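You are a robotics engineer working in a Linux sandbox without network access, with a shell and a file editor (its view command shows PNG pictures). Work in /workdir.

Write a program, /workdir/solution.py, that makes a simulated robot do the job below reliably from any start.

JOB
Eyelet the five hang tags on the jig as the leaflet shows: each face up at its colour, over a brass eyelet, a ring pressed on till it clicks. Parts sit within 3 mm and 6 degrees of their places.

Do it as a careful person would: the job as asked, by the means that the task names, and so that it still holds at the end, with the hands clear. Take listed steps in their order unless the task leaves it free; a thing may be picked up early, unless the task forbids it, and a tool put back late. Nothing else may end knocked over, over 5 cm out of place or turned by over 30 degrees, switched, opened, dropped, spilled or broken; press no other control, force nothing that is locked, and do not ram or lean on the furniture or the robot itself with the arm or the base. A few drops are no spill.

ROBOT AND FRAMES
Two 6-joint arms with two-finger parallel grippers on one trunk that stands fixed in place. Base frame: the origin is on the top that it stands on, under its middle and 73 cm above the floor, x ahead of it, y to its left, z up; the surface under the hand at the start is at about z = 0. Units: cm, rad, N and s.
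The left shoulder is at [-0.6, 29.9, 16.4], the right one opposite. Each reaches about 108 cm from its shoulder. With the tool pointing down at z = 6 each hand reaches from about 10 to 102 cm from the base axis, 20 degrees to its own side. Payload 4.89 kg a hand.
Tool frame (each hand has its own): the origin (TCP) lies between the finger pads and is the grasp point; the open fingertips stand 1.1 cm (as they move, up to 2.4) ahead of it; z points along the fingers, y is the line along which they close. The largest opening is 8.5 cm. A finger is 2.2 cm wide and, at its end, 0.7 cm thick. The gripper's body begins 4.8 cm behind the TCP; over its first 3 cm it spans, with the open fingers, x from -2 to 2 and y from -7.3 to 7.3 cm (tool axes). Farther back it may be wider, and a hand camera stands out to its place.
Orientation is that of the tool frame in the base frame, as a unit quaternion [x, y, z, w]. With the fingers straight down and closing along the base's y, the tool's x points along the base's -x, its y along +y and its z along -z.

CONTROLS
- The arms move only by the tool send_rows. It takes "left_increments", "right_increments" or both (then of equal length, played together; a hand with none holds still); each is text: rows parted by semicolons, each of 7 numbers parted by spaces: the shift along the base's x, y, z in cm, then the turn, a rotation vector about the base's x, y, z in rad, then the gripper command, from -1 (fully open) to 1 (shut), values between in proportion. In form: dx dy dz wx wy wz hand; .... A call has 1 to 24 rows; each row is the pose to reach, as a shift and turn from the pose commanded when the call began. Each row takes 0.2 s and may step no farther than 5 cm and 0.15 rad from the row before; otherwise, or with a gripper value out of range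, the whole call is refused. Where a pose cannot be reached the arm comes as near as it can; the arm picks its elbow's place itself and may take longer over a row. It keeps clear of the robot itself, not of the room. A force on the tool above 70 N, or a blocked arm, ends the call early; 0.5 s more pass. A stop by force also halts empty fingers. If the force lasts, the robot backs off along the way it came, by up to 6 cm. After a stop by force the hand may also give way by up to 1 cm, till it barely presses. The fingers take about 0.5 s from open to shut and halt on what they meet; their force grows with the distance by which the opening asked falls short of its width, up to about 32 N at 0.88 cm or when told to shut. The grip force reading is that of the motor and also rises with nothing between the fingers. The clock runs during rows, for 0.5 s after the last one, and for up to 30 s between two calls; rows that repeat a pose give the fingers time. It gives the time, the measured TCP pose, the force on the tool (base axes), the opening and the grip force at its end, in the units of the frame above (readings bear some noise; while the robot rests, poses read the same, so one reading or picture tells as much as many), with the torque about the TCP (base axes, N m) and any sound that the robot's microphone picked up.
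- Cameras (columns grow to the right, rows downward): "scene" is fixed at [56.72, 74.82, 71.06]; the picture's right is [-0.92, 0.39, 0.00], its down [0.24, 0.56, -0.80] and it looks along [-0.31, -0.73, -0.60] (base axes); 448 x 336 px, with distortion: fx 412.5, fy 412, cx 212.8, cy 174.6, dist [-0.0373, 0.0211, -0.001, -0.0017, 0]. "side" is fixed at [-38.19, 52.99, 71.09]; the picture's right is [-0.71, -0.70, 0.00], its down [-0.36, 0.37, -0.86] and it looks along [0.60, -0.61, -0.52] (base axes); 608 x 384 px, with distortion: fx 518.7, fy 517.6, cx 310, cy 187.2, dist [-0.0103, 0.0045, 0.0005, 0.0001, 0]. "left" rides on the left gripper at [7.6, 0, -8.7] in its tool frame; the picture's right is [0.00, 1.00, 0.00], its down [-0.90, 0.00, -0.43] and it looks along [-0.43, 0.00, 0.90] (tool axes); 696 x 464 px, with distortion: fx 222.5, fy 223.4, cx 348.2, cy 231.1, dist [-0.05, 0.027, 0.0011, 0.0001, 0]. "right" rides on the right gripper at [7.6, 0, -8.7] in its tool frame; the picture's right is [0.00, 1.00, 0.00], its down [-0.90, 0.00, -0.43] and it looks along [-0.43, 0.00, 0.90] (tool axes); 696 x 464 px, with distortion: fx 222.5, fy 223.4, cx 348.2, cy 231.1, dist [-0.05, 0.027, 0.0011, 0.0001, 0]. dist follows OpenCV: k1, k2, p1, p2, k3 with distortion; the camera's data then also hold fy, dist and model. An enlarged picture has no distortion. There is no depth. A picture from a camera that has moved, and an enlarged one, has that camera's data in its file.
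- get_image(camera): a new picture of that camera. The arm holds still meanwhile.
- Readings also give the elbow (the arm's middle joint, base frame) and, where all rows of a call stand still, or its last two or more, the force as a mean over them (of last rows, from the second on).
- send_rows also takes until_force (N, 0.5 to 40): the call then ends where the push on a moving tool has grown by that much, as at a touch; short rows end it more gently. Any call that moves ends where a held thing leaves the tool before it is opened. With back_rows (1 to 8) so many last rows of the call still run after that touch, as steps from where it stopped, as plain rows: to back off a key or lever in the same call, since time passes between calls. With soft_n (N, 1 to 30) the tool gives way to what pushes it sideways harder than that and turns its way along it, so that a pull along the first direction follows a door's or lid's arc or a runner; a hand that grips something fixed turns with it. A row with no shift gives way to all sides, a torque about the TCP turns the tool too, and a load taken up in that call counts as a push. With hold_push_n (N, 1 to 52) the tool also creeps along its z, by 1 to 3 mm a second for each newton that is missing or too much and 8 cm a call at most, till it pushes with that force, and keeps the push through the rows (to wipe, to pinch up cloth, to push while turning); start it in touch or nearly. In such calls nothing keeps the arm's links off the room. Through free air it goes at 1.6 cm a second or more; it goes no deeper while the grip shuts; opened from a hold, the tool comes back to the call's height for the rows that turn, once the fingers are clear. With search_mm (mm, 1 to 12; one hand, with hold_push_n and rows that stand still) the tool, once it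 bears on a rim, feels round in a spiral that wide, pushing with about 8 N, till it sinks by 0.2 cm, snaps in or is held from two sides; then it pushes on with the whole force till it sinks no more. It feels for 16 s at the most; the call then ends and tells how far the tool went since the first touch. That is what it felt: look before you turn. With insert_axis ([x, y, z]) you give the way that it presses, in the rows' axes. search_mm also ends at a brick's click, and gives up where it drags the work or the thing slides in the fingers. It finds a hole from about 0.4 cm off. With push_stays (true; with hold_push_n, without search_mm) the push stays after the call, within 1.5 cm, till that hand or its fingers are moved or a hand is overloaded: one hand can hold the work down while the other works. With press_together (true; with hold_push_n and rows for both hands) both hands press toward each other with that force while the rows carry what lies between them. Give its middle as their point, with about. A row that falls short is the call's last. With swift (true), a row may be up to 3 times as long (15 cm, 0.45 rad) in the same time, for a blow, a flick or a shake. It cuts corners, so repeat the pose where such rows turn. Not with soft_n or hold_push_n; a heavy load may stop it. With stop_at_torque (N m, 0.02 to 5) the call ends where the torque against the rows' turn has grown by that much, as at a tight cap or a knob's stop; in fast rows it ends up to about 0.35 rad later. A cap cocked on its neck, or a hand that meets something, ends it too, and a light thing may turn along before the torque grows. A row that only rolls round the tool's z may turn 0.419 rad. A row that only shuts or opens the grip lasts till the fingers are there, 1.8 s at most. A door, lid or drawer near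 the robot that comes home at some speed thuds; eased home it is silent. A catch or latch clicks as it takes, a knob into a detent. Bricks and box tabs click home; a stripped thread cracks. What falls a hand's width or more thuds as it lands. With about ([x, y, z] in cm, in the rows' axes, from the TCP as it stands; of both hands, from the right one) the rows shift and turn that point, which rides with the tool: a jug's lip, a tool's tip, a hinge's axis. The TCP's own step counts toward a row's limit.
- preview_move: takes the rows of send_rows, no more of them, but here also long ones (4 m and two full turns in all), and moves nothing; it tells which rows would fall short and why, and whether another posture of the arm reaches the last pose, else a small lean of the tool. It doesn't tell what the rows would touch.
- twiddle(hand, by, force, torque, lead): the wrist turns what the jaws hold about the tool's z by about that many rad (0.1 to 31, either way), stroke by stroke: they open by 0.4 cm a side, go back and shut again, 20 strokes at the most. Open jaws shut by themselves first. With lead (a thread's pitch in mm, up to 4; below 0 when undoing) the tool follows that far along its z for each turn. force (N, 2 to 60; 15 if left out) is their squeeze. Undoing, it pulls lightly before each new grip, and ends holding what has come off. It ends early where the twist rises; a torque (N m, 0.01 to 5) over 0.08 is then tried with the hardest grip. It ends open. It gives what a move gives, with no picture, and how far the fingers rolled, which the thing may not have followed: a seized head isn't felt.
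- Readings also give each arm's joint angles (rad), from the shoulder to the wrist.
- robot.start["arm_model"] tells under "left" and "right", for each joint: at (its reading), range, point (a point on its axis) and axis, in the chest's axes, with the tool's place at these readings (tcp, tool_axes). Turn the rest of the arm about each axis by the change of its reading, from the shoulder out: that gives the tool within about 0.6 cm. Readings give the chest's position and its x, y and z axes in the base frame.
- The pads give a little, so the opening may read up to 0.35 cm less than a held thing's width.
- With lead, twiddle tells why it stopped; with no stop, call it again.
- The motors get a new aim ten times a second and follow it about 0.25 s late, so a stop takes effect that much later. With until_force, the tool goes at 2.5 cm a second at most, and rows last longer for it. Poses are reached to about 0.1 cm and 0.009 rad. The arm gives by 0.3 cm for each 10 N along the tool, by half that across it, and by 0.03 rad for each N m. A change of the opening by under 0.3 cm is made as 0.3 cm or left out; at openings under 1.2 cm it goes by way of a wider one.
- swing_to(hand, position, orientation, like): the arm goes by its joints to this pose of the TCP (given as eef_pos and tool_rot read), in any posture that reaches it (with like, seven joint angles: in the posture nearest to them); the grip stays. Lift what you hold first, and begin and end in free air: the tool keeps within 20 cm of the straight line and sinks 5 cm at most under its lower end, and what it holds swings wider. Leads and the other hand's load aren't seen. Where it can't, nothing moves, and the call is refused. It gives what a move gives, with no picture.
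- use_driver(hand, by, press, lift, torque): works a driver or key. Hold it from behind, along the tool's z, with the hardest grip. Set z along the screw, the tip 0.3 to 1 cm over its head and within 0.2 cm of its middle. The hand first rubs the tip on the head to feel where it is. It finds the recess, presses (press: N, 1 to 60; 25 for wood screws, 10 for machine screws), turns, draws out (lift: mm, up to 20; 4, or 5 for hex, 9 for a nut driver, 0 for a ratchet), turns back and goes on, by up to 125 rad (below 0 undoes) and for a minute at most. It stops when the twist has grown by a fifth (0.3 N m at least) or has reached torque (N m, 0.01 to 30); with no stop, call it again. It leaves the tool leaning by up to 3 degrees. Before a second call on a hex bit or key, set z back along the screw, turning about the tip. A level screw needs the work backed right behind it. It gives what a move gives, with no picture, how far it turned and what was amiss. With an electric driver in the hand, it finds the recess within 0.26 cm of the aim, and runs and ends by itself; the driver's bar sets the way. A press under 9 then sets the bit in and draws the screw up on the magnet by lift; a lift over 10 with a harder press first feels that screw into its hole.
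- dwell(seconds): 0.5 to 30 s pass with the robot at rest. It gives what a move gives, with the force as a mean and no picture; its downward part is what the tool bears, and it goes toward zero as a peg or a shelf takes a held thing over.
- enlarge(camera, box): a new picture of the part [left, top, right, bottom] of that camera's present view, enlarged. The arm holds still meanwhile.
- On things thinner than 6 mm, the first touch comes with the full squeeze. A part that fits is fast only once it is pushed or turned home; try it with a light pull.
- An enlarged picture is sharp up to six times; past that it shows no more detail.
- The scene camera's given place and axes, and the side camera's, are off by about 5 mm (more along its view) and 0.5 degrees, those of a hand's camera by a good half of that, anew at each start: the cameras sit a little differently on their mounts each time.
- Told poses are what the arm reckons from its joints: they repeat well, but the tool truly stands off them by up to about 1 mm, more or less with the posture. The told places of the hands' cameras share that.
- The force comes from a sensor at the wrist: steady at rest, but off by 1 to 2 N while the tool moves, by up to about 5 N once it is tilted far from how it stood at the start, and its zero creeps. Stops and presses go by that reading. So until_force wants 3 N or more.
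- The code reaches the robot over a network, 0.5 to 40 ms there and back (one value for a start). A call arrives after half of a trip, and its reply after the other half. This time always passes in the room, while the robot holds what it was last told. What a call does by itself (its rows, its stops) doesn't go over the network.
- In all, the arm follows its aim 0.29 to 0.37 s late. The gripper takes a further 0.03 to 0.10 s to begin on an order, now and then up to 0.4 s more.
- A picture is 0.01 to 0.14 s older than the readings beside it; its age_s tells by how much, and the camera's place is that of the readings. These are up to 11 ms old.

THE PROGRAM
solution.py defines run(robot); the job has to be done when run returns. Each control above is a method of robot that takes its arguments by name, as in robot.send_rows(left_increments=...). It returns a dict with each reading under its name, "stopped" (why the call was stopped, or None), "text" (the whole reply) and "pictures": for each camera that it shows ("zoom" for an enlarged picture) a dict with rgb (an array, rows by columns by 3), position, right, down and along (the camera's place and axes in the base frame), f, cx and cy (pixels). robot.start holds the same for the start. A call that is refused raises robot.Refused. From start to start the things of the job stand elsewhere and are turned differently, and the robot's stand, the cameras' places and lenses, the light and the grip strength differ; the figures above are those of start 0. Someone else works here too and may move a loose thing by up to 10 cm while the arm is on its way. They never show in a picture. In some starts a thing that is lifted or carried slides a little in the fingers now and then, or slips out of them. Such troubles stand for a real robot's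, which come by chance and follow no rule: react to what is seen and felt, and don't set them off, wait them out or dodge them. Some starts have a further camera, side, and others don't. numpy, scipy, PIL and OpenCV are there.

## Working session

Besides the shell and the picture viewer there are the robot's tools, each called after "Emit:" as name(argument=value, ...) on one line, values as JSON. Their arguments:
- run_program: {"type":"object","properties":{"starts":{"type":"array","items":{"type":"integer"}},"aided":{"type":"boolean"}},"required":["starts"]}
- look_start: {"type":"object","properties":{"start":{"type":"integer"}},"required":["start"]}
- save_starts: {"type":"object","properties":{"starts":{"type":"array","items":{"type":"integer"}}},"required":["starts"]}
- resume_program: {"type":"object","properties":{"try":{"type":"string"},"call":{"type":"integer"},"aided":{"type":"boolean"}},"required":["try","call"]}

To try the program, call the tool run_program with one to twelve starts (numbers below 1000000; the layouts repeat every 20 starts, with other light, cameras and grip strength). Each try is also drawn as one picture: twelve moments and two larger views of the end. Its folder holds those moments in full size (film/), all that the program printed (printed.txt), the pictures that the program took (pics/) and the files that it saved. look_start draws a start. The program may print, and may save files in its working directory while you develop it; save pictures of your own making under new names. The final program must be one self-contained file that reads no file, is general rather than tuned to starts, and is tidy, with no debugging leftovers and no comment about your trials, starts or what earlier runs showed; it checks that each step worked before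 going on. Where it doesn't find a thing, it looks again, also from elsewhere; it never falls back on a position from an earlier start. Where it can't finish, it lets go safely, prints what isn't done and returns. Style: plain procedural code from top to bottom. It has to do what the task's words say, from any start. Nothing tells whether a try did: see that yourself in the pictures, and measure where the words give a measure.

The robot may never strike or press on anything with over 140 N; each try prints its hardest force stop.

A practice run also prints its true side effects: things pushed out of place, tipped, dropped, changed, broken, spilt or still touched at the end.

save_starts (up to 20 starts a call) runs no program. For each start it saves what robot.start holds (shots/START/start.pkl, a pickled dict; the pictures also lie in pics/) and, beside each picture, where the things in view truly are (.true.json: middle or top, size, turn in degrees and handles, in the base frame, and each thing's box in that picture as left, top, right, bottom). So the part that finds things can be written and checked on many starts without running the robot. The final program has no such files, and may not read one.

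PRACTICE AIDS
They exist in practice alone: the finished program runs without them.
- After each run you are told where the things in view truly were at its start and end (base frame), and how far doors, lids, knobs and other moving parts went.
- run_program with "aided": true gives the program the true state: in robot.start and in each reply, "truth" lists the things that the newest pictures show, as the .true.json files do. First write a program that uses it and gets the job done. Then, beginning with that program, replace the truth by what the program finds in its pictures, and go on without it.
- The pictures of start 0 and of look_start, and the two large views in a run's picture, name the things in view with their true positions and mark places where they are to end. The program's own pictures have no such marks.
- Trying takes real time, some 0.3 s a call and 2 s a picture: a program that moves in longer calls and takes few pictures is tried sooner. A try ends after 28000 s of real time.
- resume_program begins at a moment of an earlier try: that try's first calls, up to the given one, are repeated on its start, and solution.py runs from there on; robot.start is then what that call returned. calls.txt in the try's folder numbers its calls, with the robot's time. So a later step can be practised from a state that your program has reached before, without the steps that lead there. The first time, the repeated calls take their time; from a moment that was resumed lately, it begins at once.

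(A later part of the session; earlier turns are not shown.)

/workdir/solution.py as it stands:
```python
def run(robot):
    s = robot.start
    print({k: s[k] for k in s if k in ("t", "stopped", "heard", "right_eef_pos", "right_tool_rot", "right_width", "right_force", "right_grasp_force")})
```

Emit:
resume_program(try="033_start400", call=96)

```text
start 400: the program ran to its end; ended at 114 s after 0 calls; force stops 0; side effects: none; picture: runs/035_start400/film.png
truly, at the start (base frame, cm): eyelet jig middle [26.7, 0.7, 2.3], turned 41.0 degrees; brass eyelet middle [23.8, -18.6, 1.2], turned 43.0 degrees; red hang tag middle [23.8, 28.2, 1.6], turned -87.0 degrees; brass eyelet middle [16.3, -23.6, 1.2], turned 29.0 degrees; yellow hang tag middle [36.8, 21.0, 1.6], turned -92.0 degrees; brass eyelet middle [17.2, -36.1, 1.2], turned 40.0 degrees; green hang tag middle [23.8, 35.4, 1.6], turned -88.0 degrees; brass eyelet middle [26.3, -22.5, 1.2], turned -90.0 degrees; blue hang tag middle [23.8, 21.0, 1.6], turned -93.0 degrees; brass eyelet middle [26.6, -32.7, 1.2], turned -49.0 degrees; white hang tag middle [36.8, 28.2, 1.6], turned -89.0 degrees; black snap ring middle [29.9, -18.4, 1.1], turned 82.0 degrees; black snap ring middle [32.3, -28.0, 1.1], turned -90.0 degrees; black snap ring middle [32.7, -39.4, 1.1], turned -7.0 degrees; black snap ring middle [41.6, -21.8, 1.1], turned -16.0 degrees; black snap ring middle [42.2, -29.4, 1.1], turned -73.0 degrees
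truly, at the end (base frame, cm): eyelet jig middle [26.7, 0.7, 2.3], turned 41.0 degrees; brass eyelet middle [23.8, -18.6, 1.2], turned 43.0 degrees; red hang tag middle [23.8, 28.2, 1.6], turned -87.0 degrees; brass eyelet middle [16.3, -23.6, 1.2], turned 29.0 degrees; yellow hang tag middle [36.8, 21.0, 1.6], turned -92.0 degrees; brass eyelet middle [26.6, -37.3, 1.2], turned 36.0 degrees; green hang tag middle [23.8, 35.4, 1.6], turned -88.0 degrees; brass eyelet middle [26.3, -22.5, 1.2], turned -90.0 degrees; blue hang tag middle [23.8, 21.0, 1.6], turned -93.0 degrees; brass eyelet middle [26.6, -32.7, 1.2], turned -49.0 degrees; white hang tag middle [36.8, 28.2, 1.6], turned -89.0 degrees; black snap ring middle [29.9, -18.4, 1.1], turned 82.0 degrees; black snap ring middle [32.3, -28.0, 1.1], turned -90.0 degrees; black snap ring middle [32.7, -39.4, 1.1], turned -7.0 degrees; black snap ring middle [41.6, -21.8, 1.1], turned -16.0 degrees; black snap ring middle [42.2, -29.4, 1.1], turned -73.0 degrees
{'stopped': None, 't': 114.1, 'right_eef_pos': [17.7, -35.86, 3.46], 'right_tool_rot': [-0.187, 0.937, -0.056, -0.29], 'right_force': [0.8, 0.4, -0.5], 'right_width': 0.24, 'right_grasp_force': 0.0}
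```

Emit:
resume_program(try="034_start415", call=111)

```text
start 415: the program ran to its end; ended at 138 s after 0 calls; force stops 0; side effects: ey shank2 is still touched; picture: runs/036_start415/film.png
truly, at the start (base frame, cm): eyelet jig middle [24.6, -6.0, 2.3], turned -90.0 degrees; brass eyelet middle [20.8, -27.5, 1.2], turned -90.0 degrees; red hang tag middle [23.8, 23.2, 1.6], turned -87.0 degrees; brass eyelet middle [20.8, -33.0, 1.2], turned -90.0 degrees; yellow hang tag middle [36.8, 16.0, 1.6], turned -92.0 degrees; brass eyelet middle [16.6, -37.6, 1.2], turned -19.0 degrees; green hang tag middle [23.8, 30.4, 1.6], turned -88.0 degrees; brass eyelet middle [24.8, -25.9, 1.2], turned 26.0 degrees; blue hang tag middle [23.8, 16.0, 1.6], turned -93.0 degrees; brass eyelet middle [26.3, -33.0, 1.2], turned -90.0 degrees; white hang tag middle [36.8, 23.2, 1.6], turned -89.0 degrees; black snap ring middle [32.3, -27.5, 1.1], turned -90.0 degrees; black snap ring middle [32.3, -33.0, 1.1], turned -90.0 degrees; black snap ring middle [29.4, -45.6, 1.1], turned 135.0 degrees; black snap ring middle [36.4, -29.3, 1.1], turned 83.0 degrees; black snap ring middle [40.9, -34.0, 1.1], turned 41.0 degrees
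truly, at the end (base frame, cm): eyelet jig middle [34.2, -6.6, 2.3], turned -95.0 degrees; brass eyelet middle [20.8, -27.5, 1.2], turned -90.0 degrees; red hang tag middle [23.8, 23.2, 1.6], turned -87.0 degrees; brass eyelet middle [20.8, -33.0, 1.2], turned -90.0 degrees; yellow hang tag middle [36.8, 16.0, 1.6], turned -92.0 degrees; brass eyelet middle [16.6, -37.7, 1.2], turned -19.0 degrees; green hang tag middle [23.8, 30.4, 1.6], turned -88.0 degrees; brass eyelet middle [24.8, -25.9, 1.2], turned 26.0 degrees; blue hang tag middle [23.8, 16.0, 1.6], turned -93.0 degrees; brass eyelet middle [26.3, -33.0, 1.2], turned -90.0 degrees; white hang tag middle [36.8, 23.2, 1.6], turned -89.0 degrees; black snap ring middle [32.3, -27.5, 1.1], turned -90.0 degrees; black snap ring middle [32.3, -33.0, 1.1], turned -90.0 degrees; black snap ring middle [29.4, -45.6, 1.1], turned 135.0 degrees; black snap ring middle [36.4, -29.3, 1.1], turned 83.0 degrees; black snap ring middle [40.9, -34.0, 1.1], turned 41.0 degrees
{'stopped': None, 't': 138.1, 'right_eef_pos': [17.15, -37.51, 3.48], 'right_tool_rot': [-0.186, 0.937, -0.057, -0.29], 'right_force': [1.1, 0.6, 1.4], 'right_width': 1.2, 'right_grasp_force': 31.7}
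```

Emit:
resume_program(try="034_start415", call=112)

```text
start 415: the program ran to its end; ended at 140 s after 0 calls; force stops 0; side effects: ey shank2 is still touched; picture: runs/037_start415/film.png
truly, at the start (base frame, cm): eyelet jig middle [24.6, -6.0, 2.3], turned -90.0 degrees; brass eyelet middle [20.8, -27.5, 1.2], turned -90.0 degrees; red hang tag middle [23.8, 23.2, 1.6], turned -87.0 degrees; brass eyelet middle [20.8, -33.0, 1.2], turned -90.0 degrees; yellow hang tag middle [36.8, 16.0, 1.6], turned -92.0 degrees; brass eyelet middle [16.6, -37.6, 1.2], turned -19.0 degrees; green hang tag middle [23.8, 30.4, 1.6], turned -88.0 degrees; brass eyelet middle [24.8, -25.9, 1.2], turned 26.0 degrees; blue hang tag middle [23.8, 16.0, 1.6], turned -93.0 degrees; brass eyelet middle [26.3, -33.0, 1.2], turned -90.0 degrees; white hang tag middle [36.8, 23.2, 1.6], turned -89.0 degrees; black snap ring middle [32.3, -27.5, 1.1], turned -90.0 degrees; black snap ring middle [32.3, -33.0, 1.1], turned -90.0 degrees; black snap ring middle [29.4, -45.6, 1.1], turned 135.0 degrees; black snap ring middle [36.4, -29.3, 1.1], turned 83.0 degrees; black snap ring middle [40.9, -34.0, 1.1], turned 41.0 degrees
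truly, at the end (base frame, cm): eyelet jig middle [34.2, -6.6, 2.3], turned -95.0 degrees; brass eyelet middle [20.8, -27.5, 1.2], turned -90.0 degrees; red hang tag middle [23.8, 23.2, 1.6], turned -87.0 degrees; brass eyelet middle [20.8, -33.0, 1.2], turned -90.0 degrees; yellow hang tag middle [36.8, 16.0, 1.6], turned -92.0 degrees; brass eyelet middle [19.2, -36.5, 6.2], turned -19.0 degrees; green hang tag middle [23.8, 30.4, 1.6], turned -88.0 degrees; brass eyelet middle [24.8, -25.9, 1.2], turned 26.0 degrees; blue hang tag middle [23.8, 16.0, 1.6], turned -93.0 degrees; brass eyelet middle [26.3, -33.0, 1.2], turned -90.0 degrees; white hang tag middle [36.8, 23.2, 1.6], turned -89.0 degrees; black snap ring middle [32.3, -27.5, 1.1], turned -90.0 degrees; black snap ring middle [32.3, -33.0, 1.1], turned -90.0 degrees; black snap ring middle [29.4, -45.6, 1.1], turned 135.0 degrees; black snap ring middle [36.4, -29.3, 1.1], turned 83.0 degrees; black snap ring middle [40.9, -34.0, 1.1], turned 41.0 degrees
{'stopped': None, 't': 139.7, 'right_eef_pos': [19.72, -36.31, 8.48], 'right_tool_rot': [-0.187, 0.937, -0.057, -0.29], 'right_force': [0.6, -0.1, 0.3], 'right_width': 1.2, 'right_grasp_force': 31.6}
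```

Emit:
resume_program(try="034_start415", call=197)

```text
start 415: the program ran to its end; ended at 242 s after 0 calls; force stops 0; side effects: ey shank0 is still touched; picture: runs/038_start415/film.png
truly, at the start (base frame, cm): eyelet jig middle [24.6, -6.0, 2.3], turned -90.0 degrees; brass eyelet middle [20.8, -27.5, 1.2], turned -90.0 degrees; red hang tag middle [23.8, 23.2, 1.6], turned -87.0 degrees; brass eyelet middle [20.8, -33.0, 1.2], turned -90.0 degrees; yellow hang tag middle [36.8, 16.0, 1.6], turned -92.0 degrees; brass eyelet middle [16.6, -37.6, 1.2], turned -19.0 degrees; green hang tag middle [23.8, 30.4, 1.6], turned -88.0 degrees; brass eyelet middle [24.8, -25.9, 1.2], turned 26.0 degrees; blue hang tag middle [23.8, 16.0, 1.6], turned -93.0 degrees; brass eyelet middle [26.3, -33.0, 1.2], turned -90.0 degrees; white hang tag middle [36.8, 23.2, 1.6], turned -89.0 degrees; black snap ring middle [32.3, -27.5, 1.1], turned -90.0 degrees; black snap ring middle [32.3, -33.0, 1.1], turned -90.0 degrees; black snap ring middle [29.4, -45.6, 1.1], turned 135.0 degrees; black snap ring middle [36.4, -29.3, 1.1], turned 83.0 degrees; black snap ring middle [40.9, -34.0, 1.1], turned 41.0 degrees
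truly, at the end (base frame, cm): eyelet jig middle [34.2, -6.6, 2.3], turned -95.0 degrees; brass eyelet middle [37.6, -13.1, 5.6], turned -85.0 degrees; red hang tag middle [23.8, 23.2, 1.6], turned -87.0 degrees; brass eyelet middle [20.6, -33.1, 1.2], turned -90.0 degrees; yellow hang tag middle [36.8, 16.0, 1.6], turned -92.0 degrees; brass eyelet middle [19.2, -36.5, 1.2], turned -17.0 degrees; green hang tag middle [23.8, 30.4, 1.6], turned -88.0 degrees; brass eyelet middle [24.8, -25.9, 1.2], turned 26.0 degrees; blue hang tag middle [23.8, 16.0, 1.6], turned -93.0 degrees; brass eyelet middle [26.3, -33.1, 1.2], turned -90.0 degrees; white hang tag middle [36.8, 23.2, 1.6], turned -89.0 degrees; black snap ring middle [32.3, -27.5, 1.1], turned -90.0 degrees; black snap ring middle [32.3, -33.0, 1.1], turned -90.0 degrees; black snap ring middle [29.4, -45.6, 1.1], turned 135.0 degrees; black snap ring middle [36.4, -29.3, 1.1], turned 83.0 degrees; black snap ring middle [40.9, -34.0, 1.1], turned 41.0 degrees
{'stopped': None, 't': 242.0, 'right_eef_pos': [36.89, -13.22, 8.19], 'right_tool_rot': [-0.148, 0.983, -0.027, -0.102], 'right_force': [0.9, -0.7, 1.4], 'right_width': 1.12, 'right_grasp_force': 23.6}
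```

Emit:
resume_program(try="033_start405", call=115)

```text
start 405: the program ran to its end; ended at 137 s after 0 calls; force stops 0; side effects: none; picture: runs/039_start405/film.png
truly, at the start (base frame, cm): eyelet jig middle [28.8, 8.2, 2.1], turned -179.0 degrees; brass eyelet middle [26.0, -9.9, 1.2], turned -111.0 degrees; red hang tag middle [28.8, 38.2, 1.6], turned -87.0 degrees; brass eyelet middle [25.8, -18.0, 1.2], turned -90.0 degrees; yellow hang tag middle [41.8, 31.0, 1.6], turned -92.0 degrees; brass eyelet middle [27.5, -25.2, 1.2], turned 145.0 degrees; green hang tag middle [28.8, 45.4, 1.6], turned -88.0 degrees; brass eyelet middle [31.3, -12.5, 1.2], turned -90.0 degrees; blue hang tag middle [28.8, 31.0, 1.6], turned -93.0 degrees; brass eyelet middle [30.8, -16.9, 1.2], turned 25.0 degrees; white hang tag middle [41.8, 38.2, 1.6], turned -89.0 degrees; black snap ring middle [36.7, -14.2, 1.1], turned -117.0 degrees; black snap ring middle [37.2, -19.6, 1.1], turned 22.0 degrees; black snap ring middle [37.3, -23.5, 1.1], turned -90.0 degrees; black snap ring middle [43.5, -5.7, 1.1], turned 97.0 degrees; black snap ring middle [47.9, -17.4, 1.1], turned 3.0 degrees
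truly, at the end (base frame, cm): eyelet jig middle [28.8, 8.2, 2.1], turned -179.0 degrees; brass eyelet middle [30.8, -12.4, 1.2], turned -110.0 degrees; red hang tag middle [28.8, 38.2, 1.6], turned -87.0 degrees; brass eyelet middle [25.8, -18.0, 1.2], turned -90.0 degrees; yellow hang tag middle [41.8, 31.0, 1.6], turned -92.0 degrees; brass eyelet middle [27.5, -25.2, 1.2], turned 145.0 degrees; green hang tag middle [28.8, 45.4, 1.6], turned -88.0 degrees; brass eyelet middle [41.6, 4.7, 3.6], turned -66.0 degrees; blue hang tag middle [28.8, 31.0, 1.6], turned -93.0 degrees; brass eyelet middle [30.8, -16.9, 1.2], turned 25.0 degrees; white hang tag middle [41.8, 38.2, 1.6], turned -89.0 degrees; black snap ring middle [36.7, -14.2, 1.1], turned -117.0 degrees; black snap ring middle [37.2, -19.6, 1.1], turned 22.0 degrees; black snap ring middle [37.3, -23.5, 1.1], turned -90.0 degrees; black snap ring middle [43.5, -5.7, 1.1], turned 97.0 degrees; black snap ring middle [47.9, -17.4, 1.1], turned 3.0 degrees
{'stopped': None, 't': 136.6, 'right_eef_pos': [25.95, -9.84, 3.44], 'right_tool_rot': [-0.38, 0.925, 0.0, -0.001], 'right_force': [-0.3, -0.4, 0.5], 'right_width': 0.31, 'right_grasp_force': 0.0}
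```

Emit:
resume_program(try="034_start414", call=312)

```text
start 414: the program ran to its end; ended at 392 s after 0 calls; force stops 0; side effects: none; picture: runs/040_start414/film.png
truly, at the start (base frame, cm): eyelet jig middle [24.6, -1.0, 2.3], turned -90.0 degrees; brass eyelet middle [12.7, -24.1, 0.6], turned 160.0 degrees; red hang tag middle [23.8, 28.2, 1.6], turned -87.0 degrees; brass eyelet middle [20.8, -28.0, 1.2], turned -90.0 degrees; yellow hang tag middle [36.8, 21.0, 1.6], turned -92.0 degrees; brass eyelet middle [14.8, -34.5, 0.9], turned 166.0 degrees; green hang tag middle [23.8, 35.4, 1.6], turned -88.0 degrees; brass eyelet middle [26.3, -22.5, 1.2], turned -90.0 degrees; blue hang tag middle [23.8, 21.0, 1.6], turned -93.0 degrees; brass eyelet middle [25.4, -30.8, 1.2], turned 13.0 degrees; white hang tag middle [36.8, 28.2, 1.6], turned -89.0 degrees; black snap ring middle [32.8, -21.2, 1.1], turned -160.0 degrees; black snap ring middle [32.3, -28.0, 1.1], turned -90.0 degrees; black snap ring middle [33.0, -36.3, 1.1], turned -29.0 degrees; black snap ring middle [34.8, -12.0, 1.1], turned -156.0 degrees; black snap ring middle [37.8, -28.0, 1.1], turned -90.0 degrees
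truly, at the end (base frame, cm): eyelet jig middle [24.6, -1.0, 2.3], turned -90.0 degrees; red hang tag middle [25.0, 11.7, 3.3], turned -90.0 degrees; brass eyelet middle [28.4, -7.4, 3.6], turned -38.0 degrees; yellow hang tag middle [25.0, 5.4, 3.3], turned -90.0 degrees; green hang tag middle [25.1, -1.0, 3.3], turned -90.0 degrees; brass eyelet middle [28.5, -13.8, 3.6], turned -90.0 degrees; blue hang tag middle [25.1, -7.4, 3.3], turned -90.0 degrees; brass eyelet middle [28.5, -1.0, 3.6], turned 65.0 degrees; white hang tag middle [25.1, -13.8, 3.3], turned -90.0 degrees; black snap ring middle [32.8, -21.2, 1.1], turned -160.0 degrees; black snap ring middle [32.3, -28.0, 1.1], turned -90.0 degrees; black snap ring middle [33.0, -36.3, 1.1], turned -29.0 degrees; black snap ring middle [34.8, -12.0, 1.1], turned -156.0 degrees; black snap ring middle [37.8, -27.9, 1.1], turned -127.0 degrees; eyelet board middle [43.8, -1.0, 0.8], turned -90.0 degrees; eyelet leaflet middle [54.7, -1.0, 13.9], turned -90.0 degrees
{'stopped': 'stopped in row 4 (right hand): the held thing left the tool; the commanded pose is now the measured one', 't': 391.5, 'right_eef_pos': [39.0, -22.54, 9.7], 'right_tool_rot': [-0.064, 0.998, -0.004, -0.002], 'right_force': [0.3, 0.3, -0.5], 'right_width': 1.24, 'right_grasp_force': 0.0}
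```

Emit:
resume_program(try="034_start416", call=92)

```text
start 416: the program ran to its end; ended at 116 s after 0 calls; force stops 0; side effects: none; picture: runs/041_start416/film.png
truly, at the start (base frame, cm): eyelet jig middle [29.2, 2.1, 2.1], turned -154.0 degrees; brass eyelet middle [14.3, -20.7, 0.6], turned 68.0 degrees; red hang tag middle [28.8, 33.2, 1.6], turned -87.0 degrees; brass eyelet middle [27.3, -19.5, 1.2], turned 42.0 degrees; yellow hang tag middle [41.8, 26.0, 1.6], turned -92.0 degrees; brass eyelet middle [22.2, -34.0, 1.2], turned 44.0 degrees; green hang tag middle [28.8, 40.4, 1.6], turned -88.0 degrees; brass eyelet middle [32.9, -16.8, 1.2], turned 175.0 degrees; blue hang tag middle [28.8, 26.0, 1.6], turned -93.0 degrees; brass eyelet middle [33.5, -24.3, 1.2], turned 31.0 degrees; white hang tag middle [41.8, 33.2, 1.6], turned -89.0 degrees; black snap ring middle [37.3, -17.5, 1.1], turned -90.0 degrees; black snap ring middle [37.3, -23.0, 1.1], turned -90.0 degrees; black snap ring middle [33.8, -38.0, 0.5], turned -79.0 degrees; black snap ring middle [47.1, -15.9, 1.1], turned 35.0 degrees; black snap ring middle [42.6, -32.0, 1.1], turned 7.0 degrees
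truly, at the end (base frame, cm): eyelet jig middle [29.2, 2.1, 2.1], turned -154.0 degrees; brass eyelet middle [10.3, -12.7, 0.6], turned 68.0 degrees; red hang tag middle [28.8, 33.2, 1.6], turned -87.0 degrees; brass eyelet middle [27.3, -19.5, 1.2], turned 42.0 degrees; yellow hang tag middle [41.8, 26.0, 1.6], turned -92.0 degrees; brass eyelet middle [22.2, -34.0, 1.2], turned 44.0 degrees; green hang tag middle [28.8, 40.4, 1.6], turned -88.0 degrees; brass eyelet middle [32.9, -16.8, 1.2], turned 175.0 degrees; blue hang tag middle [28.8, 26.0, 1.6], turned -93.0 degrees; brass eyelet middle [33.5, -24.3, 1.2], turned 31.0 degrees; white hang tag middle [41.8, 33.2, 1.6], turned -89.0 degrees; black snap ring middle [37.3, -17.5, 1.1], turned -90.0 degrees; black snap ring middle [37.3, -23.0, 1.1], turned -90.0 degrees; black snap ring middle [33.8, -38.0, 0.5], turned -79.0 degrees; black snap ring middle [47.1, -15.9, 1.1], turned 35.0 degrees; black snap ring middle [42.6, -32.0, 1.1], turned 7.0 degrees
{'stopped': None, 't': 115.6, 'right_eef_pos': [14.36, -20.64, 2.89], 'right_tool_rot': [-0.194, 0.978, -0.015, -0.074], 'right_force': [0.7, -0.2, 0.4], 'right_width': 0.24, 'right_grasp_force': 0.1}
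```

Emit:
resume_program(try="034_start419", call=443)

```text
start 419: the program ran to its end; ended at 554 s after 0 calls; force stops 0; side effects: none; picture: runs/042_start419/film.png
truly, at the start (base frame, cm): eyelet jig middle [25.7, 1.5, 2.3], turned -139.0 degrees; brass eyelet middle [20.8, -22.5, 1.2], turned -90.0 degrees; red hang tag middle [23.8, 28.2, 1.6], turned -87.0 degrees; brass eyelet middle [16.9, -24.3, 1.2], turned -141.0 degrees; yellow hang tag middle [36.8, 21.0, 1.6], turned -92.0 degrees; brass eyelet middle [21.6, -29.6, 1.2], turned -24.0 degrees; green hang tag middle [23.8, 35.4, 1.6], turned -88.0 degrees; brass eyelet middle [26.3, -22.5, 1.2], turned -90.0 degrees; blue hang tag middle [23.8, 21.0, 1.6], turned -93.0 degrees; brass eyelet middle [26.3, -28.0, 1.2], turned -90.0 degrees; white hang tag middle [36.8, 28.2, 1.6], turned -89.0 degrees; black snap ring middle [32.3, -22.5, 1.1], turned -90.0 degrees; black snap ring middle [32.3, -28.0, 1.1], turned -90.0 degrees; black snap ring middle [28.3, -39.2, 1.1], turned 65.0 degrees; black snap ring middle [38.3, -19.0, 1.1], turned -16.0 degrees; black snap ring middle [36.7, -25.8, 1.1], turned 104.0 degrees
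truly, at the end (base frame, cm): eyelet jig middle [25.7, 1.5, 2.3], turned -139.0 degrees; brass eyelet middle [33.1, 2.8, 3.6], turned -94.0 degrees; red hang tag middle [35.7, 9.7, 3.3], turned -139.0 degrees; brass eyelet middle [37.9, 7.1, 3.6], turned -120.0 degrees; yellow hang tag middle [30.9, 5.5, 3.3], turned -138.0 degrees; brass eyelet middle [28.3, -1.4, 3.6], turned -6.0 degrees; green hang tag middle [26.1, 1.2, 3.3], turned -139.0 degrees; brass eyelet middle [23.4, -5.5, 3.6], turned -72.0 degrees; blue hang tag middle [21.3, -2.9, 3.3], turned -139.0 degrees; brass eyelet middle [18.6, -9.8, 3.6], turned -74.0 degrees; white hang tag middle [16.4, -7.2, 3.3], turned -139.0 degrees; black snap ring middle [33.1, 2.8, 3.9], turned -71.0 degrees; black snap ring middle [32.3, -28.0, 1.1], turned -119.0 degrees; black snap ring middle [37.9, 7.1, 3.9], turned 115.0 degrees; black snap ring middle [28.3, -1.4, 3.9], turned 4.0 degrees; black snap ring middle [23.4, -5.5, 3.9], turned 145.0 degrees
{'stopped': 'stopped in row 5 (right hand): the held thing left the tool; the commanded pose is now the measured one', 't': 554.3, 'right_eef_pos': [32.29, -27.98, 8.28], 'right_tool_rot': [0.0, 1.0, -0.002, 0.001], 'right_force': [-0.2, 0.9, -0.2], 'right_width': 1.25, 'right_grasp_force': 0.1}
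```

```bash
cd /workdir; cp dev/solution_final.py solution.py; cmp solution.py runs/034_start419/solution.py && cmp solution.py runs/033_start400/solution.py && echo "identical to the tested file"; wc -l solution.py; grep -n -i -E '#.*(start [0-9]|trial|earlier run|debug)' solution.py
```

```text
identical to the tested file
1684 solution.py
```

Emit:
run_program(starts=[427,435])

```text
start 427: the program ran to its end; ended at 615 s after 537 calls; force stops 0; side effects: none; picture: runs/043_start427/film.png
truly, at the start (base frame, cm): eyelet jig middle [24.3, -8.4, 2.1], turned 174.0 degrees; brass eyelet middle [10.4, -19.5, 0.6], turned -89.0 degrees; red hang tag middle [23.8, 28.2, 1.6], turned -87.0 degrees; brass eyelet middle [8.8, -29.5, 0.6], turned 117.0 degrees; yellow hang tag middle [36.8, 21.0, 1.6], turned -92.0 degrees; brass eyelet middle [4.6, -29.6, 0.6], turned 92.0 degrees; green hang tag middle [23.8, 35.4, 1.6], turned -88.0 degrees; brass eyelet middle [26.3, -22.5, 1.2], turned -90.0 degrees; blue hang tag middle [23.8, 21.0, 1.6], turned -93.0 degrees; brass eyelet middle [26.3, -28.0, 1.2], turned -90.0 degrees; white hang tag middle [36.8, 28.2, 1.6], turned -89.0 degrees; black snap ring middle [30.4, -22.5, 1.1], turned 150.0 degrees; black snap ring middle [31.0, -29.1, 1.1], turned 125.0 degrees; black snap ring middle [32.0, -35.9, 1.1], turned 91.0 degrees; black snap ring middle [40.7, -20.5, 1.1], turned 33.0 degrees; black snap ring middle [36.7, -27.0, 1.1], turned 86.0 degrees
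truly, at the end (base frame, cm): eyelet jig middle [24.3, -8.4, 2.1], turned 174.0 degrees; brass eyelet middle [24.0, -12.1, 3.5], turned -95.0 degrees; red hang tag middle [37.1, -10.3, 3.3], turned 174.0 degrees; brass eyelet middle [30.3, -12.9, 3.5], turned 88.0 degrees; yellow hang tag middle [30.7, -9.6, 3.2], turned 174.0 degrees; brass eyelet middle [36.7, -13.6, 3.6], turned 40.0 degrees; green hang tag middle [24.4, -8.8, 3.2], turned 174.0 degrees; brass eyelet middle [17.6, -11.4, 3.4], turned -74.0 degrees; blue hang tag middle [18.0, -8.1, 3.1], turned 173.0 degrees; brass eyelet middle [11.2, -10.7, 3.4], turned -30.0 degrees; white hang tag middle [11.7, -7.4, 3.1], turned 174.0 degrees; black snap ring middle [24.0, -12.1, 3.7], turned 167.0 degrees; black snap ring middle [17.6, -11.4, 3.7], turned 164.0 degrees; black snap ring middle [36.7, -13.6, 3.9], turned 128.0 degrees; black snap ring middle [11.2, -10.7, 3.6], turned 94.0 degrees; black snap ring middle [30.3, -12.9, 3.8], turned 125.0 degrees

start 435: the program ran to its end; ended at 568 s after 458 calls; force stops 0; side effects: none; picture: runs/043_start435/film.png
truly, at the start (base frame, cm): eyelet jig middle [24.6, -6.0, 2.3], turned -90.0 degrees; brass eyelet middle [20.8, -27.5, 1.2], turned -90.0 degrees; red hang tag middle [23.8, 23.2, 1.6], turned -87.0 degrees; brass eyelet middle [20.8, -33.0, 1.2], turned -90.0 degrees; yellow hang tag middle [36.8, 16.0, 1.6], turned -92.0 degrees; green hang tag middle [23.8, 30.4, 1.6], turned -88.0 degrees; brass eyelet middle [24.8, -25.9, 1.2], turned 26.0 degrees; blue hang tag middle [23.8, 16.0, 1.6], turned -93.0 degrees; brass eyelet middle [26.3, -33.0, 1.2], turned -90.0 degrees; white hang tag middle [36.8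, 23.2, 1.6], turned -89.0 degrees; black snap ring middle [32.3, -27.5, 1.1], turned -90.0 degrees; black snap ring middle [32.3, -33.0, 1.1], turned -90.0 degrees; black snap ring middle [29.4, -45.6, 1.1], turned 135.0 degrees; black snap ring middle [36.4, -29.3, 1.1], turned 83.0 degrees; black snap ring middle [40.9, -34.0, 1.1], turned 41.0 degrees; eyelet leaflet middle [54.7, -6.0, 13.9], turned -90.0 degrees
truly, at the end (base frame, cm): eyelet jig middle [24.6, -6.0, 2.3], turned -90.0 degrees; brass eyelet middle [28.4, -12.4, 3.6], turned -67.0 degrees; red hang tag middle [25.0, 6.8, 3.3], turned -89.0 degrees; brass eyelet middle [28.4, 0.4, 3.6], turned -45.0 degrees; yellow hang tag middle [25.0, 0.4, 3.3], turned -89.0 degrees; brass eyelet middle [28.4, 6.8, 3.6], turned 4.0 degrees; green hang tag middle [25.1, -6.0, 3.3], turned -90.0 degrees; brass eyelet middle [28.4, -18.7, 3.6], turned 47.0 degrees; blue hang tag middle [25.0, -12.4, 3.3], turned -90.0 degrees; brass eyelet middle [28.4, -6.0, 3.6], turned -45.0 degrees; white hang tag middle [25.0, -18.7, 3.3], turned -90.0 degrees; black snap ring middle [28.4, 6.8, 3.9], turned -24.0 degrees; black snap ring middle [28.4, 0.4, 3.9], turned -45.0 degrees; black snap ring middle [28.4, -6.0, 3.9], turned -135.0 degrees; black snap ring middle [28.4, -12.4, 3.9], turned 88.0 degrees; black snap ring middle [28.4, -18.7, 3.9], turned 64.0 degrees
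```

```bash
cd /workdir; cmp solution.py runs/043_start435/solution.py && cmp solution.py runs/033_start400/solution.py && echo "solution.py is the tested file"; wc -c runs/043_start4*/printed.txt; python3 - <<'E'
import json,glob,os
for d in sorted(glob.glob('runs/043_start4*')):
    out=[]
    for f in sorted(glob.glob(d+'/pics/*_left.json')+glob.glob(d+'/pics/*_right.json')):
        p=json.load(open(f))['position']; n=int(os.path.basename(f)[:3])
        if abs(p[2]-25.7)<0.4 and n>0: out.append((n,os.path.basename(f)[4],[round(v) for v in p[:2]]))
    print(d[-3:],out)
E
```

```text
solution.py is the tested file
0 runs/043_start427/printed.txt
0 runs/043_start435/printed.txt
0 total
427 []
435 [(63, 'r', [32, -7])]
```

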